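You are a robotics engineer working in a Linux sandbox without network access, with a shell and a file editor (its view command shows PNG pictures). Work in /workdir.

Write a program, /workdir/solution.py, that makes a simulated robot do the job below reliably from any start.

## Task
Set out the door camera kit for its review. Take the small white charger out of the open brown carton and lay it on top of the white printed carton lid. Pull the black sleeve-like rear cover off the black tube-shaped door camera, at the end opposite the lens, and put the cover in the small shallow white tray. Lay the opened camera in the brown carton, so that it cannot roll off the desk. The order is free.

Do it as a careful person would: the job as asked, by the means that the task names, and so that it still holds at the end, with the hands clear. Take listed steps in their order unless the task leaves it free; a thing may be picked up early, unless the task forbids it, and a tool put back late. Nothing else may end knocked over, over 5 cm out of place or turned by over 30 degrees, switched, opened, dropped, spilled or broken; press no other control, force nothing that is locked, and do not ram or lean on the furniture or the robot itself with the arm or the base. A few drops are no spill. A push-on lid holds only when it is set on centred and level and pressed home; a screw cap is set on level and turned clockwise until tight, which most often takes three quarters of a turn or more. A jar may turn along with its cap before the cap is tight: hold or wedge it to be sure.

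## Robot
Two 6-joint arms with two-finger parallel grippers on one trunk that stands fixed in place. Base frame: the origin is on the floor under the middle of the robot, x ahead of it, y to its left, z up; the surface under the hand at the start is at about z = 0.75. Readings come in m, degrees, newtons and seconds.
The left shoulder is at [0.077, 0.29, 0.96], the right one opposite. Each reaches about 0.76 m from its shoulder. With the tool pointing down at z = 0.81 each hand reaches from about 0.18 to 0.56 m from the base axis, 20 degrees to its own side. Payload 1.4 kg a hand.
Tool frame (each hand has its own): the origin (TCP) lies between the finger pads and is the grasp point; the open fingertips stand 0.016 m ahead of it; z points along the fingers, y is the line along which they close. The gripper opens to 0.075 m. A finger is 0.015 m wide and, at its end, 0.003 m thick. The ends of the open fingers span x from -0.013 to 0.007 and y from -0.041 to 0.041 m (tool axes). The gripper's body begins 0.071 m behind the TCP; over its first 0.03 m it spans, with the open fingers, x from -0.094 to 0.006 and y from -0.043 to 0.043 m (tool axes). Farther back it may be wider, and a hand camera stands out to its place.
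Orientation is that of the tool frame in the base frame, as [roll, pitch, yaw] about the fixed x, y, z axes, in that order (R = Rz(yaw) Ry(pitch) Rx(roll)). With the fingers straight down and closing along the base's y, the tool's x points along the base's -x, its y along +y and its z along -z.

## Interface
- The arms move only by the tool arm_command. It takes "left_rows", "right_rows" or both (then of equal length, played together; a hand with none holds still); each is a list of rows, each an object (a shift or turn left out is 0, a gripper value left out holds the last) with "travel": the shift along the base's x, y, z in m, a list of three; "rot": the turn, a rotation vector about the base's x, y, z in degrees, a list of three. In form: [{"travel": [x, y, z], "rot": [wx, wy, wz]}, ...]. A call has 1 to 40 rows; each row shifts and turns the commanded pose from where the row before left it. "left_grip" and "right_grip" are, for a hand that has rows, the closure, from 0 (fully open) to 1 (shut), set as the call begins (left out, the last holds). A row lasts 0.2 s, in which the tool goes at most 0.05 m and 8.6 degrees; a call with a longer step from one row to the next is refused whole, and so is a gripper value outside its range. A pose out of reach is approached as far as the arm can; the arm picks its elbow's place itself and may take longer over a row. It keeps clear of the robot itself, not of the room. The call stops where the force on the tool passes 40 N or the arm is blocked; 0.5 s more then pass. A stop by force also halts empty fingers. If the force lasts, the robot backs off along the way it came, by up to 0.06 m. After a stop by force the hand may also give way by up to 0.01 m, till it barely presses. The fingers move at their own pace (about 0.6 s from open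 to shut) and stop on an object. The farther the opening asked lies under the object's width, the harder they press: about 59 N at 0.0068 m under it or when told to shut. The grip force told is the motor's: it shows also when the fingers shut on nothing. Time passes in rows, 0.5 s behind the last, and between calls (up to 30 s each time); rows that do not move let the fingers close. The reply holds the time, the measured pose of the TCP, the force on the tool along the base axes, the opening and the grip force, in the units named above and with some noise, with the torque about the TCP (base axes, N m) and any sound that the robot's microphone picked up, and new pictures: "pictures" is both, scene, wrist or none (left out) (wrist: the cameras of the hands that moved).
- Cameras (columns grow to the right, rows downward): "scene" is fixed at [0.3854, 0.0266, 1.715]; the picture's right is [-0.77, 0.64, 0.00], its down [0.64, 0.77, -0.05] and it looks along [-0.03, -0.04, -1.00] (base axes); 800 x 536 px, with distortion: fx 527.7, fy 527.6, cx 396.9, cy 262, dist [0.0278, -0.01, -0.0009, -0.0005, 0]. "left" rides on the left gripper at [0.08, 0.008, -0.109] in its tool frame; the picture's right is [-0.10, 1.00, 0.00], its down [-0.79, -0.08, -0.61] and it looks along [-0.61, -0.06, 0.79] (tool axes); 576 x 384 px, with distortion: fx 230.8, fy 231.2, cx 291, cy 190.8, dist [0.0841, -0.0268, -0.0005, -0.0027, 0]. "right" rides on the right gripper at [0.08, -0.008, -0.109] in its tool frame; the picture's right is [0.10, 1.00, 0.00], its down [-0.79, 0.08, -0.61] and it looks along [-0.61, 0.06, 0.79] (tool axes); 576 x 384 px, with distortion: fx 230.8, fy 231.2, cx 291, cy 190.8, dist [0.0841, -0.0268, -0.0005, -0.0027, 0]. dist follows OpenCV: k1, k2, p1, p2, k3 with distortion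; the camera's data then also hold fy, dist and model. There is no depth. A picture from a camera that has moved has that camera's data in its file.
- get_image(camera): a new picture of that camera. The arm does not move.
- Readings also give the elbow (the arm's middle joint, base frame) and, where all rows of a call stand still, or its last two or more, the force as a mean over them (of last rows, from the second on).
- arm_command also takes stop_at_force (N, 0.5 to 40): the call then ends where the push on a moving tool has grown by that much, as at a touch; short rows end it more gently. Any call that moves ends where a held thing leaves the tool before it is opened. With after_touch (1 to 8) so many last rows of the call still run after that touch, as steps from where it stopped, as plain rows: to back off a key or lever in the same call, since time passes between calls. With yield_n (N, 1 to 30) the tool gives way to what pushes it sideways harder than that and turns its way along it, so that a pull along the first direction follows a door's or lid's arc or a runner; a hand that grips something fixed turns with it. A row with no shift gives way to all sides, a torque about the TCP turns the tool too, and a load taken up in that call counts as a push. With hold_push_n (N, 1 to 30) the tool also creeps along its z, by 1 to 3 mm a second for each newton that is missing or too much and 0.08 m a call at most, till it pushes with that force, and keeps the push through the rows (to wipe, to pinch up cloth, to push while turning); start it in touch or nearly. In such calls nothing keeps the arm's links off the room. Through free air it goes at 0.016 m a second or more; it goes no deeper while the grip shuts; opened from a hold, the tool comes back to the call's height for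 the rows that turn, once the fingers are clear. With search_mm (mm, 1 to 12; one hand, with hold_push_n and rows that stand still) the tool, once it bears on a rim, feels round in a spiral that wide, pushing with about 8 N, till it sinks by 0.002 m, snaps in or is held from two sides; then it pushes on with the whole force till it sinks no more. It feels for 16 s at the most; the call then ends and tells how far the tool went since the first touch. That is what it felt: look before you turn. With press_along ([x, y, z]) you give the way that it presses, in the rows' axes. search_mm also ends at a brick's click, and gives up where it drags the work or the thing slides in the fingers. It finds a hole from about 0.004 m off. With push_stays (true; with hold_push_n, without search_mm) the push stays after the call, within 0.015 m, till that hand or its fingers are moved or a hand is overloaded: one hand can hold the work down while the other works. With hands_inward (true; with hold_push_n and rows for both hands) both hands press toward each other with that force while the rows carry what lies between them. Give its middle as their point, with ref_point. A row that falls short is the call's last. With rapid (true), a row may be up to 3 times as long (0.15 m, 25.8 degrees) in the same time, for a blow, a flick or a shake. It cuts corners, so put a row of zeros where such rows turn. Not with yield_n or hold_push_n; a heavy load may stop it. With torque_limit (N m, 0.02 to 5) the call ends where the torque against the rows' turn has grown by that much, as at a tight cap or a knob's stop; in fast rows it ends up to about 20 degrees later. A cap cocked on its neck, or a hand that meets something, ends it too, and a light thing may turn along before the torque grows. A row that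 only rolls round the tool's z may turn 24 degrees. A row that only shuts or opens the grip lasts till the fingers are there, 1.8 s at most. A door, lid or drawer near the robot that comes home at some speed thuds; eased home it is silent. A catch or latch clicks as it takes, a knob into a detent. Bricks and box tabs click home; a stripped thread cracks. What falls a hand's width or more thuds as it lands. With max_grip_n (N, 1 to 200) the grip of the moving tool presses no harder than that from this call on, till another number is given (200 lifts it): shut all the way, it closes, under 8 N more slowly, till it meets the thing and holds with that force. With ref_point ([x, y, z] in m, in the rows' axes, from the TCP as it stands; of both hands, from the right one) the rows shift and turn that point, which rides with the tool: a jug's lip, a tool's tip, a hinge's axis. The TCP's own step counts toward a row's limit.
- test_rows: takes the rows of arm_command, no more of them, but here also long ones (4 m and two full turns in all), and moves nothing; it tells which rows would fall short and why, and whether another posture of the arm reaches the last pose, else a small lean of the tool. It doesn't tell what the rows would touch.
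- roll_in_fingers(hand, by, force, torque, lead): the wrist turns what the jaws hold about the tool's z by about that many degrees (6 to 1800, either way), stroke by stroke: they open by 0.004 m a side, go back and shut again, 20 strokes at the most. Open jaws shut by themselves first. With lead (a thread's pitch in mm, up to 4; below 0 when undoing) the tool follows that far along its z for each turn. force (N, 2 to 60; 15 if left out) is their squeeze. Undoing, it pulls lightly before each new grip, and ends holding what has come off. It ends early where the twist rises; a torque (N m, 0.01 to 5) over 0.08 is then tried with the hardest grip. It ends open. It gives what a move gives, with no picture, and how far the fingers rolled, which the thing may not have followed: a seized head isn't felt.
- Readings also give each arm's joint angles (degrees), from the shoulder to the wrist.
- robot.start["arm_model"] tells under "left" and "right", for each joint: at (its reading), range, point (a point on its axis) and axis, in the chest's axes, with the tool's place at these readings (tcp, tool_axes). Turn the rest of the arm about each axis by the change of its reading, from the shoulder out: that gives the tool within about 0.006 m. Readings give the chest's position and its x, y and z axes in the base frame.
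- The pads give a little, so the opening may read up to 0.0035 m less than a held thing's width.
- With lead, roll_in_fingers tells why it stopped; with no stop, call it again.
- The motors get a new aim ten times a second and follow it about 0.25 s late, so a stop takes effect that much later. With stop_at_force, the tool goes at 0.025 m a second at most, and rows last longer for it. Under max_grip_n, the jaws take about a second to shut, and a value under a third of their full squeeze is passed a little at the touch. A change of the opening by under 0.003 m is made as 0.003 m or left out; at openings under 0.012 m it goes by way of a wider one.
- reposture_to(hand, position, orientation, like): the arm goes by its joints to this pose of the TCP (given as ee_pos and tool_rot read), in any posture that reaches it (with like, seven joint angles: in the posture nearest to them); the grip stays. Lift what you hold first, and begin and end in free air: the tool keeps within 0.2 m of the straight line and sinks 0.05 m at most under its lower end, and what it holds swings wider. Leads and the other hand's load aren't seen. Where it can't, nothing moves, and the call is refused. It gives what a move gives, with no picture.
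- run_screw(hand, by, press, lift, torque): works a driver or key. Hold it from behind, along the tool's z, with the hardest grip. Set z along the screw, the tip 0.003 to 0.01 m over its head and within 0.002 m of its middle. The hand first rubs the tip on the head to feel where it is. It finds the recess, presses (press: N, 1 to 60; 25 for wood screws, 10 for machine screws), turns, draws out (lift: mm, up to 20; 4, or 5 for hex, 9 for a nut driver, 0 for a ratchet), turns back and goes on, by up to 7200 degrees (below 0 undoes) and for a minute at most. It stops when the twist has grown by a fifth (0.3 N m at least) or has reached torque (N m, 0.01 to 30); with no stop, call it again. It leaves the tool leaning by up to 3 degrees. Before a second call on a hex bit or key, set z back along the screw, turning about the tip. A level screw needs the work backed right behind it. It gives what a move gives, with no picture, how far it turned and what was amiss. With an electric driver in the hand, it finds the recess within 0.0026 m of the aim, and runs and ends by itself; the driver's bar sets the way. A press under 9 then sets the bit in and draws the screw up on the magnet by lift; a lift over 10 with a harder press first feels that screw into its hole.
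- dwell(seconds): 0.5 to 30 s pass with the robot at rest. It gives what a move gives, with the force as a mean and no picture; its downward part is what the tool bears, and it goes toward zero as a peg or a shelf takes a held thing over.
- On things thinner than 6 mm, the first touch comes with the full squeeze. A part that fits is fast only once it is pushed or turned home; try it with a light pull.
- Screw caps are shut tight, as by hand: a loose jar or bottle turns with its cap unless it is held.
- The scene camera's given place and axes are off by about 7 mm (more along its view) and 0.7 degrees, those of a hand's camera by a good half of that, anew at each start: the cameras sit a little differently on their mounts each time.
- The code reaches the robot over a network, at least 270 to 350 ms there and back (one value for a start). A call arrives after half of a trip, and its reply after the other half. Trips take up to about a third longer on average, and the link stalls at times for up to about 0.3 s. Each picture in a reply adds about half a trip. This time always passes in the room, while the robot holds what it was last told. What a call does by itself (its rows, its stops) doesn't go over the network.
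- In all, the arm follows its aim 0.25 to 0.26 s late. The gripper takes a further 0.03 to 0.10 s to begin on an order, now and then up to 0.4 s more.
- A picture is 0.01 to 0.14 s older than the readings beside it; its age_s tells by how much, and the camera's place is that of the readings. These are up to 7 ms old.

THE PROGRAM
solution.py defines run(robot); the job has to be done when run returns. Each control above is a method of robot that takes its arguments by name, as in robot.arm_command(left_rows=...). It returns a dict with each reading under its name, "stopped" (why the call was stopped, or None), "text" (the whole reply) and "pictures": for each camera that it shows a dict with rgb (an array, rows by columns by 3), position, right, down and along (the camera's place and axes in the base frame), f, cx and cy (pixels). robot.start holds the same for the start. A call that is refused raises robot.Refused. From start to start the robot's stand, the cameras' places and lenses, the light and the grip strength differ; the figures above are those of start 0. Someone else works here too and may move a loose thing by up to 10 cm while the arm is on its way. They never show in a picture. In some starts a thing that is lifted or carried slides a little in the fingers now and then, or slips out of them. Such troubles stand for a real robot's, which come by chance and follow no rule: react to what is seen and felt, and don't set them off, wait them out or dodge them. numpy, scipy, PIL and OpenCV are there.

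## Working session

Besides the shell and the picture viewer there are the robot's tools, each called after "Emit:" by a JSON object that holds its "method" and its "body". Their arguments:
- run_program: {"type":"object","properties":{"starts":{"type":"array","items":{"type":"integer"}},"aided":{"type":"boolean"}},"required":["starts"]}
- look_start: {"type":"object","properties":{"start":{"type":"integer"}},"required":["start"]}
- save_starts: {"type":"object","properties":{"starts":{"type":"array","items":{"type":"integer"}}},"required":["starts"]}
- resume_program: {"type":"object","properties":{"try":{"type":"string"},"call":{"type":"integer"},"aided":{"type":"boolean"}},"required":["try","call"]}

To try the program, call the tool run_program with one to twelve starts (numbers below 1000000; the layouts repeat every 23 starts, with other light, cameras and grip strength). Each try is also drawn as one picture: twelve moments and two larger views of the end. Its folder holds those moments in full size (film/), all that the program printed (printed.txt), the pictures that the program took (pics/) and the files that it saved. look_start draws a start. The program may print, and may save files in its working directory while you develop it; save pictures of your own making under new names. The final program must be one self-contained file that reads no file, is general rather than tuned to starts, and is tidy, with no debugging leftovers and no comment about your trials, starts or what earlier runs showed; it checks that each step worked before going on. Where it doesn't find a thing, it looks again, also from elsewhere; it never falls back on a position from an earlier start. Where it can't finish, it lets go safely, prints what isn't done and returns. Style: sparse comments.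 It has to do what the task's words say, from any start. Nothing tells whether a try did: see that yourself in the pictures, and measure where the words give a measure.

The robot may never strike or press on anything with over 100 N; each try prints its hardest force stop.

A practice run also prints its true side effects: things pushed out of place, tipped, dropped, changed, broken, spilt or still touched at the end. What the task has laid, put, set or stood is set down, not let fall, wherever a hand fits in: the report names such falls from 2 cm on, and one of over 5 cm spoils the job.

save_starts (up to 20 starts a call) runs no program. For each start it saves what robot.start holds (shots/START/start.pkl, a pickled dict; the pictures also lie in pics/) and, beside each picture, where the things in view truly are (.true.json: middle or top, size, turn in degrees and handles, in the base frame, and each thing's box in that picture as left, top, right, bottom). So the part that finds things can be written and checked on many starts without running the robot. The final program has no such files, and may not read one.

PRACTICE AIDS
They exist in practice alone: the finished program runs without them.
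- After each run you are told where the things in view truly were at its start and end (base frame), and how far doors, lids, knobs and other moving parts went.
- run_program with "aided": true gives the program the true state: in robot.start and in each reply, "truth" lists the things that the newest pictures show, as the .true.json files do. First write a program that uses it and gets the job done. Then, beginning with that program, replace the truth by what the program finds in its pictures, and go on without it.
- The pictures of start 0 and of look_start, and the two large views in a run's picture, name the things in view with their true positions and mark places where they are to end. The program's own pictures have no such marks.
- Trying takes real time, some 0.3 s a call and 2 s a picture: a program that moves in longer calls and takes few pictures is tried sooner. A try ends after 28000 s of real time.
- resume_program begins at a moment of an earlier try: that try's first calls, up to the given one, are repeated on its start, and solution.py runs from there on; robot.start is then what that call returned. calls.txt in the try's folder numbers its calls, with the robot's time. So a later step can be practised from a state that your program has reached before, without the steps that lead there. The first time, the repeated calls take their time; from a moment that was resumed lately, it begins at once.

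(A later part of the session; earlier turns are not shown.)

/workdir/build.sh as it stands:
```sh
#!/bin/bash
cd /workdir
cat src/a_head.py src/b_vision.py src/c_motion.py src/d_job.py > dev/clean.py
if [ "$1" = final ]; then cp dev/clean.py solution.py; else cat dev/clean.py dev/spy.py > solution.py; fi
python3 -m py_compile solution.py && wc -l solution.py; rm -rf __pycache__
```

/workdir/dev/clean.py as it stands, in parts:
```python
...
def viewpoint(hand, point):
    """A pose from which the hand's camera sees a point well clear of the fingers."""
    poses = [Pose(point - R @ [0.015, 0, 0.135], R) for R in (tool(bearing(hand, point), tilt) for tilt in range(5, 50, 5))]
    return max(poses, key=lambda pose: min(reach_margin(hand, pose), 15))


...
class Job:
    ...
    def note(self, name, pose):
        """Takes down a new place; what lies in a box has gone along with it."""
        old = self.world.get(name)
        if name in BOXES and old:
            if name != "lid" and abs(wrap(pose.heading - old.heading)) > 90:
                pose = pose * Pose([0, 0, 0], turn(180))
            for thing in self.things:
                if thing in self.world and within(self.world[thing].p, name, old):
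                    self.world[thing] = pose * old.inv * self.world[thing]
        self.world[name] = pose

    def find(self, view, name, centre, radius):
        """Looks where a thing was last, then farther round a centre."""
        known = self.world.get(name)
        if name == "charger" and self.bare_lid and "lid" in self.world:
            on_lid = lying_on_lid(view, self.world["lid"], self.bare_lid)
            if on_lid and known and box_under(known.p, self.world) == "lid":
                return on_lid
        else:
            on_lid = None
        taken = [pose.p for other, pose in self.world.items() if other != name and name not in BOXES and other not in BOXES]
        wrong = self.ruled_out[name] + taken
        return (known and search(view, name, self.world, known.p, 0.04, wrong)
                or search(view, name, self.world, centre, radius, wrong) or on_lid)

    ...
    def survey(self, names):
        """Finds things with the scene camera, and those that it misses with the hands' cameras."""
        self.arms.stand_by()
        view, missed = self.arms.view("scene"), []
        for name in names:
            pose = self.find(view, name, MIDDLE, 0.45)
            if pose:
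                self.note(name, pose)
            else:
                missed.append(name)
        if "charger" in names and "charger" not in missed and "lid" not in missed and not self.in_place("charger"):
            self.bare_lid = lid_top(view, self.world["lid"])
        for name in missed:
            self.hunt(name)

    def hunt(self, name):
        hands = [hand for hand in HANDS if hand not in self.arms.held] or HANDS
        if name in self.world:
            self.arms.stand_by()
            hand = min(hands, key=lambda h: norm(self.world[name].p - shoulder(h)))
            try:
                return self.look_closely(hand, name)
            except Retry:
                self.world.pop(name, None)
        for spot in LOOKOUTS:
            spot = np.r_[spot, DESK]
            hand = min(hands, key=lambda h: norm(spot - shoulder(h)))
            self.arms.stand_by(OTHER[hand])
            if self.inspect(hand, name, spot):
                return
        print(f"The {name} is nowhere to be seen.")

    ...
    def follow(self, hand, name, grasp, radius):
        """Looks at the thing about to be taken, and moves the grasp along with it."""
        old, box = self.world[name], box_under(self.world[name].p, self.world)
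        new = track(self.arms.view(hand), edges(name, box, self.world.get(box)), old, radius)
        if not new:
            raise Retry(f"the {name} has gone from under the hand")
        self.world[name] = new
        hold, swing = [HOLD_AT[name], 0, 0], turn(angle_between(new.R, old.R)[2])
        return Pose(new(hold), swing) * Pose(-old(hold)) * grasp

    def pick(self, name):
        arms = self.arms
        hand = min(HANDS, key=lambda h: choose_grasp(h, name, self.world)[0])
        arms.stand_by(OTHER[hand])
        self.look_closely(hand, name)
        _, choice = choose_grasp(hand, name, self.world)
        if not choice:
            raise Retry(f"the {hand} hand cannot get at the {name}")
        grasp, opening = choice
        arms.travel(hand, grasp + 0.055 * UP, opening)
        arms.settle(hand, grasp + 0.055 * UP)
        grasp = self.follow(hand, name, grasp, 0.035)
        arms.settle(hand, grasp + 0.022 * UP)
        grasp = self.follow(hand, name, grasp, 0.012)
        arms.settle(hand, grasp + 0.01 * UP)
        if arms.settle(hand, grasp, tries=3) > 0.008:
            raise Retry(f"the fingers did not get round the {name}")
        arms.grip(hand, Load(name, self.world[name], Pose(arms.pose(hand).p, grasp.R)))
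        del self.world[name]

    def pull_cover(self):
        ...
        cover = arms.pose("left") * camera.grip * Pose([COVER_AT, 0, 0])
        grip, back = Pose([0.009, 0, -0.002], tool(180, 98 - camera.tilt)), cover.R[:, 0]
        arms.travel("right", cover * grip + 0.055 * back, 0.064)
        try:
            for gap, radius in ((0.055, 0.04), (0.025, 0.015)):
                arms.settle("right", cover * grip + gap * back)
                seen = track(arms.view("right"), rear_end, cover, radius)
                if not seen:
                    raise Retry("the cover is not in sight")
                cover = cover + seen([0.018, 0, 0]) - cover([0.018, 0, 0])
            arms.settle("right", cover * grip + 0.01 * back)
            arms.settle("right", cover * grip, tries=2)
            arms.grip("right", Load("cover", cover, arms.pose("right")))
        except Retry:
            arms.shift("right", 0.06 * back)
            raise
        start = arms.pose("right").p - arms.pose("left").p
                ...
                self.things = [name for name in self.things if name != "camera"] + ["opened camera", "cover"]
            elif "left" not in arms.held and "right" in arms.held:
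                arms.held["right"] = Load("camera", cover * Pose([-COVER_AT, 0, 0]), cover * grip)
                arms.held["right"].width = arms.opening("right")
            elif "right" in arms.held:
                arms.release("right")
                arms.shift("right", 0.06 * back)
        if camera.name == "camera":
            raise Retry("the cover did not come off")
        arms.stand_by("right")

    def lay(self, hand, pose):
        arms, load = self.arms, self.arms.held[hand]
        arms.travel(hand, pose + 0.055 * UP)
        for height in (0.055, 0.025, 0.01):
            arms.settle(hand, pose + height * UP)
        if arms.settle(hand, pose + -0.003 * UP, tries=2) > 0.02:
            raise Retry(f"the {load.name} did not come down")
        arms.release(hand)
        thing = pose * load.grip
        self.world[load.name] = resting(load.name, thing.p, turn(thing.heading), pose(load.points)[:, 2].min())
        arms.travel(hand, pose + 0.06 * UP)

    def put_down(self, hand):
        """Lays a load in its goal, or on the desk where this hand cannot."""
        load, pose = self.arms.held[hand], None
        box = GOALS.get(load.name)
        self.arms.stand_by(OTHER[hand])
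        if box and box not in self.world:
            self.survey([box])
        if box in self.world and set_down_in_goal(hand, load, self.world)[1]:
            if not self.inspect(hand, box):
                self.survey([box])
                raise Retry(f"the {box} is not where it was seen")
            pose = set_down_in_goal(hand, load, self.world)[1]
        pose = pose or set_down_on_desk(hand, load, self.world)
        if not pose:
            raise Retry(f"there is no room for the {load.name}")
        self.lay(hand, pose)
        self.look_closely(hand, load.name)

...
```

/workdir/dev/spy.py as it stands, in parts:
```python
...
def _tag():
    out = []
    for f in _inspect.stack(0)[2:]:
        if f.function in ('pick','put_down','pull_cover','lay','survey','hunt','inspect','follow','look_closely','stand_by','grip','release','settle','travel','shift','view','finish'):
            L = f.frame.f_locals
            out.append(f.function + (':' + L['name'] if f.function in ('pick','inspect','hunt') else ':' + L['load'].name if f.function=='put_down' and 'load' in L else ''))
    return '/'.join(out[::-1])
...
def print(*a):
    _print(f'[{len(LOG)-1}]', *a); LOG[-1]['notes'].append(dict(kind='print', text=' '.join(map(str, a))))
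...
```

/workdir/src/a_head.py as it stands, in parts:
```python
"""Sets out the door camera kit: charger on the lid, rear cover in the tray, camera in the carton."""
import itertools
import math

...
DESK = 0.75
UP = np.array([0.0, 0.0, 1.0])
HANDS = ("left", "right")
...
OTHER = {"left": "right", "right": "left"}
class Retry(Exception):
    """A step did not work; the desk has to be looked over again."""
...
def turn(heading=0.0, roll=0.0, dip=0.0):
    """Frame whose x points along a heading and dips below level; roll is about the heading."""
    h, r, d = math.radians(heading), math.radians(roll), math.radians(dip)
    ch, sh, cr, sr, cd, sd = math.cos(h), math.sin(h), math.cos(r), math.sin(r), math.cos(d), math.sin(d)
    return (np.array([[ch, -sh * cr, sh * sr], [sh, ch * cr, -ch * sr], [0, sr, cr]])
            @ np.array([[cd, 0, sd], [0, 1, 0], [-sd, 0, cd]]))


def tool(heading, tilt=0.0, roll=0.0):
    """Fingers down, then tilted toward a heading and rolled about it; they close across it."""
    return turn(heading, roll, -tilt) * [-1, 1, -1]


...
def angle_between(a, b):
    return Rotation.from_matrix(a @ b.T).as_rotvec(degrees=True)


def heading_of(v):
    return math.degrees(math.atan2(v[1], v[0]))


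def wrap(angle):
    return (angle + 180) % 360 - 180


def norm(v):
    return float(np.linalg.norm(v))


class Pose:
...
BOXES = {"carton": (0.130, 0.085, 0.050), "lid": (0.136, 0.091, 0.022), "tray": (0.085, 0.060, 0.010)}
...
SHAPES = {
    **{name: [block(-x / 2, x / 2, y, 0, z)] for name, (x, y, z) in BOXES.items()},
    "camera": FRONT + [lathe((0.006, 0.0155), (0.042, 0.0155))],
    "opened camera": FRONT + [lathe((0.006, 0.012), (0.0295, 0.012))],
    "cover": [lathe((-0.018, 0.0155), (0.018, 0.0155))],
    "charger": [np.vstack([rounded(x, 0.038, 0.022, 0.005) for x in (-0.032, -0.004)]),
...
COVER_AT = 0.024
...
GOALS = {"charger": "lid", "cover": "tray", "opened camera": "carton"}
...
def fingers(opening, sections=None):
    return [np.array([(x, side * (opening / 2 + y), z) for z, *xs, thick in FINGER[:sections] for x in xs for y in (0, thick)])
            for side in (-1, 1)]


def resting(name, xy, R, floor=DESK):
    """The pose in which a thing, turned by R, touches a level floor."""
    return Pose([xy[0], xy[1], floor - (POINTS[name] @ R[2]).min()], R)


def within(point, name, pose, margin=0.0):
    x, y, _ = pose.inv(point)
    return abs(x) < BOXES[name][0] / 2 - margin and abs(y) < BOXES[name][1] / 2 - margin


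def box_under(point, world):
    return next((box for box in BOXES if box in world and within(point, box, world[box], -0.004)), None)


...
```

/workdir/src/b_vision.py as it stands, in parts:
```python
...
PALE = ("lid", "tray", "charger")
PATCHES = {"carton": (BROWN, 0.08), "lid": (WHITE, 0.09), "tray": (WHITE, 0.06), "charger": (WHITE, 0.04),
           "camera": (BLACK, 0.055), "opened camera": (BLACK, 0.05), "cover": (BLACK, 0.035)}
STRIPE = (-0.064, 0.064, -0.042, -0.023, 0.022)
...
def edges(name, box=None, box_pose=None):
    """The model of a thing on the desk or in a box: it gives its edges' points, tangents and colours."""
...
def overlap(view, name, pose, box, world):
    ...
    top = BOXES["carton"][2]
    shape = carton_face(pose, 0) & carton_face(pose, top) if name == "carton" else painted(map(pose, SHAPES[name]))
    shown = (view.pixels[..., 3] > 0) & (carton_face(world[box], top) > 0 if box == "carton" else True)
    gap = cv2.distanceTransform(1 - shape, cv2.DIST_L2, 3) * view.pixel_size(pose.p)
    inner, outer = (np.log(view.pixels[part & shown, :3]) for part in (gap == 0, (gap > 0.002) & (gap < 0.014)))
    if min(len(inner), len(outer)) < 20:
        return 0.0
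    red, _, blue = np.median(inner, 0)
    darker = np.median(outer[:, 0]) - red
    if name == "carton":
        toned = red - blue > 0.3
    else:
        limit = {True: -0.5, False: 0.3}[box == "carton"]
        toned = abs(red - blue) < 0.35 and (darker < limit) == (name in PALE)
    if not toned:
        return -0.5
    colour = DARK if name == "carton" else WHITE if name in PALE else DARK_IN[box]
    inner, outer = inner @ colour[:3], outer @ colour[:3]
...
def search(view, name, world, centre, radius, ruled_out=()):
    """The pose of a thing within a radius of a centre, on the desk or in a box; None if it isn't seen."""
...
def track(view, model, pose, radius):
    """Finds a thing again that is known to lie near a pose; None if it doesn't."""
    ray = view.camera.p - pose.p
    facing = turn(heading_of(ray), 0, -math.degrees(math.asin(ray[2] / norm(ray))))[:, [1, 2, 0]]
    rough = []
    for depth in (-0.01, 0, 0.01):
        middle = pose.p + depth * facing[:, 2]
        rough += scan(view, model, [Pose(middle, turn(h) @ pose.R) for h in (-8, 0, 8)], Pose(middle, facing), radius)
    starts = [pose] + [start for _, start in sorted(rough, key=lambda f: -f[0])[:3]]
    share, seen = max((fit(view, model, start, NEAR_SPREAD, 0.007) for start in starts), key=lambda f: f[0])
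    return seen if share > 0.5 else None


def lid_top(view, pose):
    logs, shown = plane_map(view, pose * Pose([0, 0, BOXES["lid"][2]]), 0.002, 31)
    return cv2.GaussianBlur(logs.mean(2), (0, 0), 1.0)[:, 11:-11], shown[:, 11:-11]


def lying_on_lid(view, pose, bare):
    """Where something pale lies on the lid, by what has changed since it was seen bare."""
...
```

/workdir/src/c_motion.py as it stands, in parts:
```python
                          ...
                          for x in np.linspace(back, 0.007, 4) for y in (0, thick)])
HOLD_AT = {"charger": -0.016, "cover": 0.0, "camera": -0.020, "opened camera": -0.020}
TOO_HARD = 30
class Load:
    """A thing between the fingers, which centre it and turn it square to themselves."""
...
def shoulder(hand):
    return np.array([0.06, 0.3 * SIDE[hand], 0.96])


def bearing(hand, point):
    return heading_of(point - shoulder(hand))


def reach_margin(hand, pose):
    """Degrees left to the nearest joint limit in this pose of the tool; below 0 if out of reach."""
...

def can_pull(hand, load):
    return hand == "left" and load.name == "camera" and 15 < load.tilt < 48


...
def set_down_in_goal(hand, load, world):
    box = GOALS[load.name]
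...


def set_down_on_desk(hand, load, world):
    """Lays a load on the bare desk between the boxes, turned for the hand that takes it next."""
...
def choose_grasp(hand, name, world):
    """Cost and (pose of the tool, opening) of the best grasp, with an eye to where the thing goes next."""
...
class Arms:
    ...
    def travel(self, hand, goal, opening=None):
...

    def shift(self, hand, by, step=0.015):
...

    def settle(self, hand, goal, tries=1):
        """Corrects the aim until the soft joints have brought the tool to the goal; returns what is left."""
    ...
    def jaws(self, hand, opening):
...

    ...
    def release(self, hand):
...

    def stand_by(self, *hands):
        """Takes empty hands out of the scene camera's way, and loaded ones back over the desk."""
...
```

View /workdir/v/a.png

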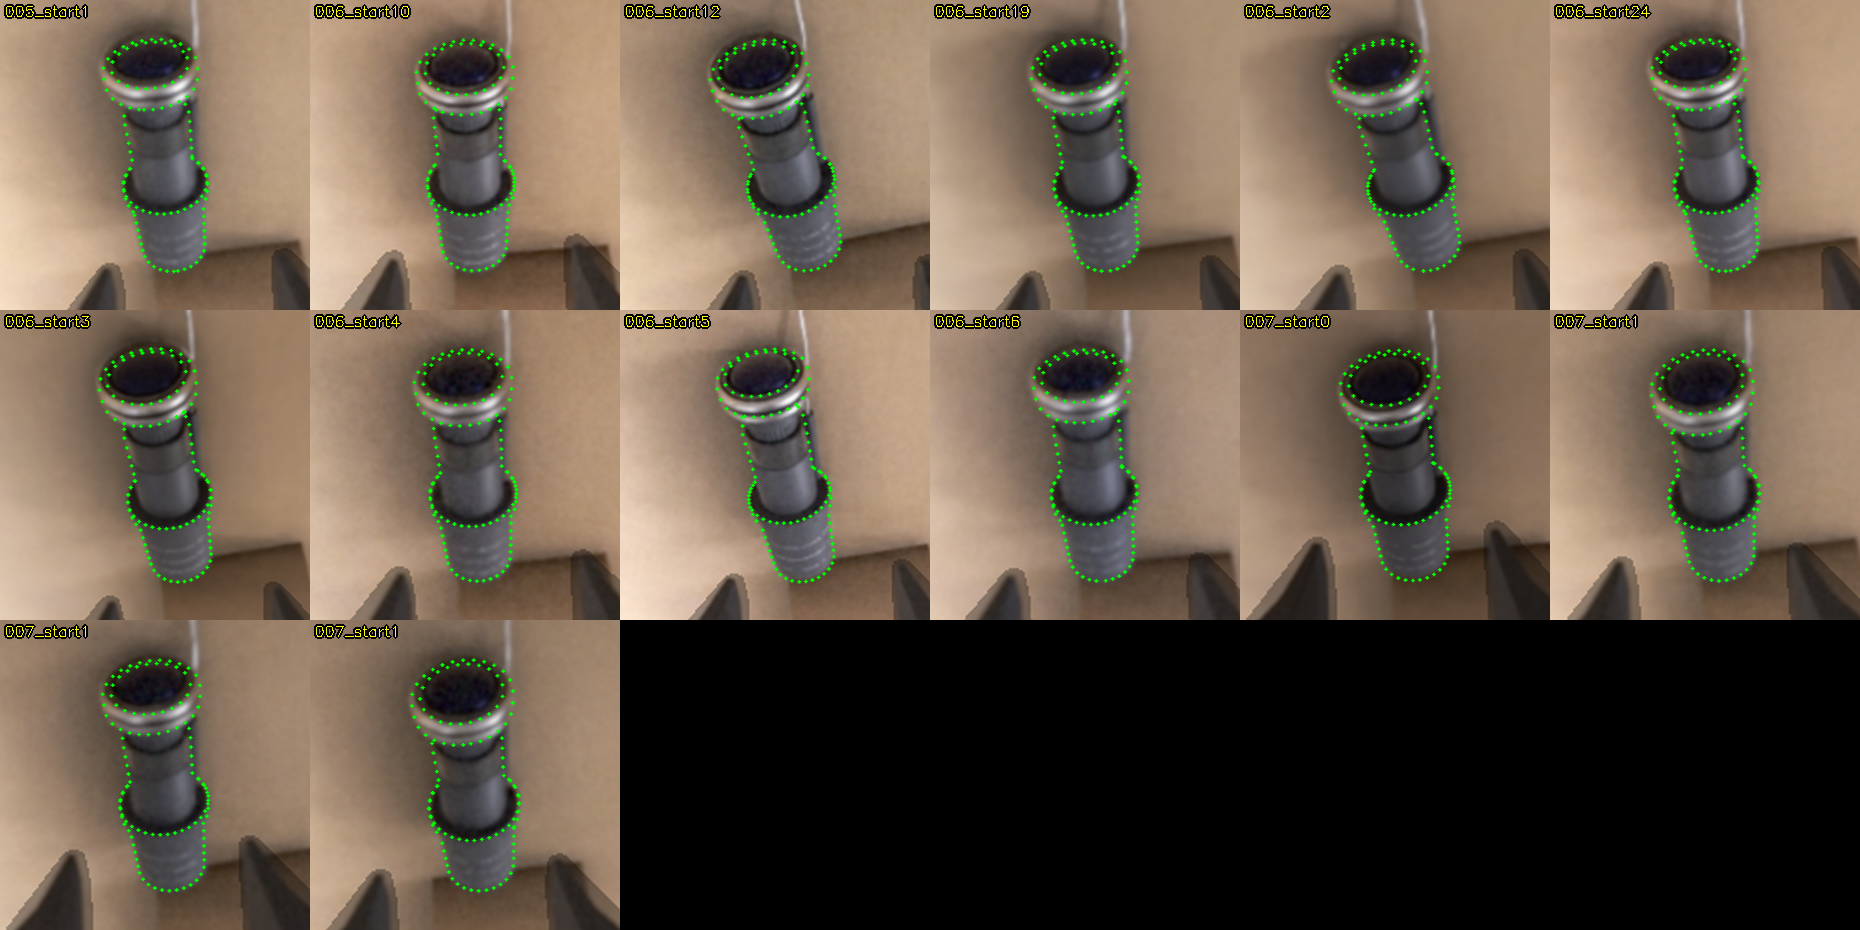

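```bash
cd /workdir && python3 - <<'EOF'
p='src/b_vision.py'; s=open(p).read()
s=s.replace("    darker = np.median(outer[:, 0]) - red\n","    darker = np.median(outer[:, 0]) - np.percentile(inner[:, 0], 80 if name in PALE else 50)\n")
open(p,'w').write(s)
p='src/c_motion.py'; s=open(p).read()
s=s.replace('"camera": -0.020, "opened camera": -0.020}','"camera": -0.018, "opened camera": -0.018}')
s=s.replace('''def can_pull(hand, load):''','''def viewpoint(hand, point, heading):
    """A pose from which the hand's camera sees a place on the desk well clear of the fingers."""
    options = []
    for tilt, roll in itertools.product(range(10, 50, 5), range(-20, 21, 5)):
        R = tool(heading, tilt, roll)
        pose = Pose([point[0], point[1], DESK + 0.02] - R @ [0.015, 0, 0.135], R)
        options.append(((tilt / 20) ** 2 + (roll / 12) ** 2 + (max(0, 16 - reach_margin(hand, pose)) / 6) ** 2, pose))
    return min(options, key=lambda o: o[0])[1]


def can_pull(hand, load):''')
open(p,'w').write(s)
EOF
cat > src/d_job.py <<'EOF'


# ---------------------------------------------------------------- the job

MIDDLE = np.array([0.5, 0.0, DESK])
LOOKOUTS = [np.array([x, y, DESK]) for x, y in ((0.45, 0), (0.55, 0.2), (0.6, -0.15), (0.33, -0.18), (0.35, 0.18), (0.45, -0.35))]
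PULLING_POSE = Pose([0.46, -0.06, 0.85], turn(-100, 18, -14))
NEEDS = {"charger": ("lid",), "camera": ("carton", "tray"), "opened camera": ("carton",), "cover": ("tray",)}


class Job:
    def __init__(self, robot):
        self.arms = Arms(robot)
        self.world = {}
        self.things = ["charger", "camera"]
        self.tries = dict.fromkeys(NEEDS, 0)
        self.ruled_out = {name: [] for name in SHAPES}
        self.bare_lid = None

    def undone(self):
        return [name for name in self.things
                if name not in self.world or box_under(self.world[name].p, self.world) != GOALS.get(name, "")]

    # ---- looking

    def note(self, name, pose):
        """Takes down a new place; what lies in a box has gone along with it."""
        if name in BOXES and name in self.world:
            old = self.world[name]
            if name != "lid" and abs(wrap(pose.heading - old.heading)) > 90:
                pose = Pose(pose.p, turn(180) @ pose.R)
            for thing in self.things:
                if thing in self.world and within(self.world[thing].p, name, old):
                    self.world[thing] = pose * old.inv * self.world[thing]
        self.world[name] = pose

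    def find(self, view, name, centre, radius):
        """Looks where a thing was last, then farther round a centre."""
        world, pose = self.world, None
        taken = [] if name in BOXES else [world[other].p for other in self.things if other != name and other in world]
        if name in world:
            pose = search(view, name, world, world[name].p, 0.04, self.ruled_out[name] + taken)
        if not pose and name == "charger" and self.bare_lid and "lid" in world:
            pose = lying_on_lid(view, world["lid"], self.bare_lid)
        return pose or search(view, name, world, centre, radius, self.ruled_out[name] + taken)

    def inspect(self, hand, name, centre, heading=None):
        """Looks for a thing from above with a hand's camera, again if it has moved; tells whether it is found."""
        self.arms.stand_by(OTHER[hand])
        for _ in range(3):
            self.arms.travel(hand, viewpoint(hand, centre, bearing(hand, centre) if heading is None else heading))
            view, wrist = self.arms.view(hand), Pose(self.arms.pose(hand).p)
            boxes = [box for box in BOXES if box != name and box in self.world and norm(self.world[box].p - centre) < 0.08]
            for each in [*boxes, name]:
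                pose = self.find(view, each, centre, 0.15)
                if pose and each in BOXES:
                    # Boxes stand level, so their seeming lean is that of the soft wrist.
                    level = wrist * Pose([0, 0, 0], turn(pose.heading) @ pose.R.T) * wrist.inv
                    view.camera, pose = level * view.camera, level * pose
                if pose:
                    self.note(each, pose)
            if not pose or norm((pose.p - centre)[:2]) < 0.04:
                return bool(pose)
            centre = pose.p
        return False

    def confirm(self, hand, name, heading=None):
        place = self.world[name].p
        if not self.inspect(hand, name, place, heading):
            self.ruled_out[name].append(place)
            del self.world[name]
            raise Retry(f"the {name} is not where it was thought to be")

    def survey(self, names):
        """Finds things with the scene camera, and those that it misses with the hands' cameras."""
        self.arms.stand_by()
        view = self.arms.view("scene")
        for name in names:
            pose = self.find(view, name, MIDDLE, 0.45)
            if pose:
                self.note(name, pose)
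            elif not self.hunt(name):
                print(f"The {name} is nowhere to be seen.")
                self.world.pop(name, None)
                self.ruled_out[name].clear()
            if pose and name == "lid" and not self.bare_lid:
                self.bare_lid = lid_top(view, pose)

    def hunt(self, name):
        hands = [hand for hand in HANDS if hand not in self.arms.held] or HANDS
        spots = [self.world[name].p, *LOOKOUTS] if name in self.world else LOOKOUTS
        return any(self.inspect(min(hands, key=lambda hand: norm(spot - shoulder(hand))), name, spot) for spot in spots)

    def follow(self, hand, name, grasp, radius):
        """Looks at the thing about to be taken, and moves the grasp along with it."""
        old, box = self.world[name], box_under(self.world[name].p, self.world)
        new = track(self.arms.view(hand), edges(name, box, self.world.get(box)), old, radius)
        if not new:
            raise Retry(f"the {name} is no longer under the hand")
        self.world[name], hold = new, [HOLD_AT[name], 0, 0]
        return Pose(new(hold), turn(angle_between(new.R, old.R)[2])) * (grasp - old(hold))

    # ---- handling

    def pick(self, name):
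        arms = self.arms
        hand = min(HANDS, key=lambda hand: choose_grasp(hand, name, self.world)[0])
        self.confirm(hand, name)
        _, choice = choose_grasp(hand, name, self.world)
        if not choice:
            raise Retry(f"the {hand} hand cannot get at the {name}")
        grasp, opening = choice
        arms.travel(hand, grasp + 0.055 * UP, opening)
        for height, radius in ((0.055, 0.035), (0.022, 0.012)):
            arms.settle(hand, grasp + height * UP)
            grasp = self.follow(hand, name, grasp, radius)
        arms.settle(hand, grasp + 0.01 * UP)
        if arms.settle(hand, grasp, tries=3) > 0.008:
            raise Retry(f"the fingers did not get round the {name}")
        arms.grip(hand, Load(name, self.world[name], Pose(arms.pose(hand).p, grasp.R)))
        del self.world[name]

    def take_cover(self):
        """Holds the camera out and grips its cover from behind; returns the cover's pose."""
        arms, camera = self.arms, self.arms.held["left"]
        arms.travel("left", PULLING_POSE * camera.grip.inv)
        arms.settle("left", PULLING_POSE * camera.grip.inv)
        cover = arms.pose("left") * camera.grip * Pose([COVER_AT, 0, 0])
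        grip, back = Pose([0.009, 0, -0.002], tool(180, 98 - camera.tilt)), cover.R[:, 0]
        arms.travel("right", cover * grip + 0.055 * back, 0.064)
        try:
            for gap, radius in ((0.055, 0.04), (0.025, 0.015)):
                arms.settle("right", cover * grip + gap * back)
                seen = track(arms.view("right"), rear_end, cover, radius)
                if not seen:
                    raise Retry("the cover is not in sight")
                cover = cover + seen([0.018, 0, 0]) - cover([0.018, 0, 0])
            arms.settle("right", cover * grip + 0.01 * back)
            arms.settle("right", cover * grip, tries=2)
            arms.grip("right", Load("cover", cover, arms.pose("right")))
        except Retry:
            arms.shift("right", 0.06 * back)
            raise
        return cover

    def pull_cover(self):
        arms, held, camera = self.arms, self.arms.held, self.arms.held["left"]
        cover = self.take_cover()
        back, before = cover.R[:, 0], arms.pose("right").p - arms.pose("left").p
        try:
            arms.shift("right", 0.085 * back, 0.005)
        except Retry as trouble:
            print(f"While pulling, {trouble}.")
        drawn = (arms.pose("right").p - arms.pose("left").p - before) @ back
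        if "pop" in arms.reading.get("heard", "") or len(held) == 2 and drawn > 0.03:
            camera.name, self.things = "opened camera", ["charger", "opened camera", "cover"]
            return
        if list(held) == ["right"]:
            held["right"].name, held["right"].grip = "camera", held["right"].grip * Pose([-COVER_AT, 0, 0])
        else:
            held.pop("right", None)
            arms.jaws("right", 0.064)
            arms.shift("right", 0.06 * back)
        raise Retry("the cover did not come off")

    def lay(self, hand, pose):
        """Lowers a load until it bears, and lets go."""
        arms, load = self.arms, self.arms.held[hand]
        arms.travel(hand, pose + 0.055 * UP)
        for height in (0.055, 0.025, 0.01, -0.003, -0.009, -0.015):
            arms.settle(hand, pose + height * UP)
            above = arms.pose(hand).p[2] - pose.p[2]
            if height < 0 and above > height + 0.003:
                break
        if above > 0.02:
            raise Retry(f"the {load.name} did not come down")
        arms.release(hand)
        thing = pose * load.grip
        self.world[load.name] = resting(load.name, thing.p, turn(thing.heading), pose(load.points)[:, 2].min())

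    def put_down(self, hand, box):
        """Lays a load in a box, or on the desk where this hand cannot, and sees that it lies there."""
        load, pose = self.arms.held[hand], None
        if box and box not in self.world:
            self.survey([box])
        if box in self.world:
            _, pose = set_down_in_goal(hand, load, self.world)
        if pose:
            self.confirm(hand, box, facing(pose))
            _, pose = set_down_in_goal(hand, load, self.world)
        self.arms.stand_by(OTHER[hand])
        pose = pose or set_down_on_desk(hand, load, self.world)
        if not pose:
            raise Retry(f"there is no room for the {load.name}")
        self.lay(hand, pose)
        self.confirm(hand, load.name, facing(pose))

    def step(self):
        """Does what the desk calls for next; tells whether there was anything to do."""
        if self.arms.held:
            hand = min(self.arms.held)
            load = self.arms.held[hand]
            if can_pull(hand, load):
                self.pull_cover()
            else:
                self.put_down(hand, GOALS.get(load.name))
            return True
        self.survey([*BOXES, *self.things])
        names = [name for name in self.undone() if self.tries[name] < 6]
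        if not names:
            return False
        name = min(names, key=lambda name: self.tries[name] // 3)
        missing = [each for each in (name, *NEEDS[name]) if each not in self.world]
        self.tries[name] += 3 if missing else 1
        if missing:
            raise Retry(f"the {missing[0]} was not found")
        self.pick(name)
        return True

    def finish(self):
        """Sets down whatever is still held, clears the hands and tells what is not done."""
        for hand in sorted(self.arms.held):
            with contextlib.suppress(Retry):
                self.put_down(hand, None)
        with contextlib.suppress(Retry):
            self.arms.stand_by()
        for name in self.undone():
            print("Not done:", f"the {name} is not in or on the {GOALS[name]}." if name in GOALS else "the camera is not opened.")


def run(robot):
    job = Job(robot)
    for _ in range(30):
        try:
            if not job.step():
                break
        except Retry as trouble:
            print(f"Looking again: {trouble}.")
    job.finish()
EOF
python3 - <<'EOF'
p='/workdir/src/a_head.py'; s=open(p).read()
s=s.replace("import itertools\n","import contextlib\nimport itertools\n")
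s=s.replace('''def wrap(angle):''','''def facing(pose):
    """The heading of a pose of the tool."""
    return heading_of(pose.R[:, 1]) - 90


def wrap(angle):''')
open(p,'w').write(s)
p='/workdir/src/b_vision.py'; s=open(p).read()
s=s.replace("facing = turn(","square = turn(").replace("depth * facing[:, 2]","depth * square[:, 2]").replace("Pose(middle, facing)","Pose(middle, square)")
open(p,'w').write(s)
EOF
sed -i "s/'look_closely'/'confirm','take_cover'/" dev/spy.py; ./build.sh
```

```text
1188 solution.py
```

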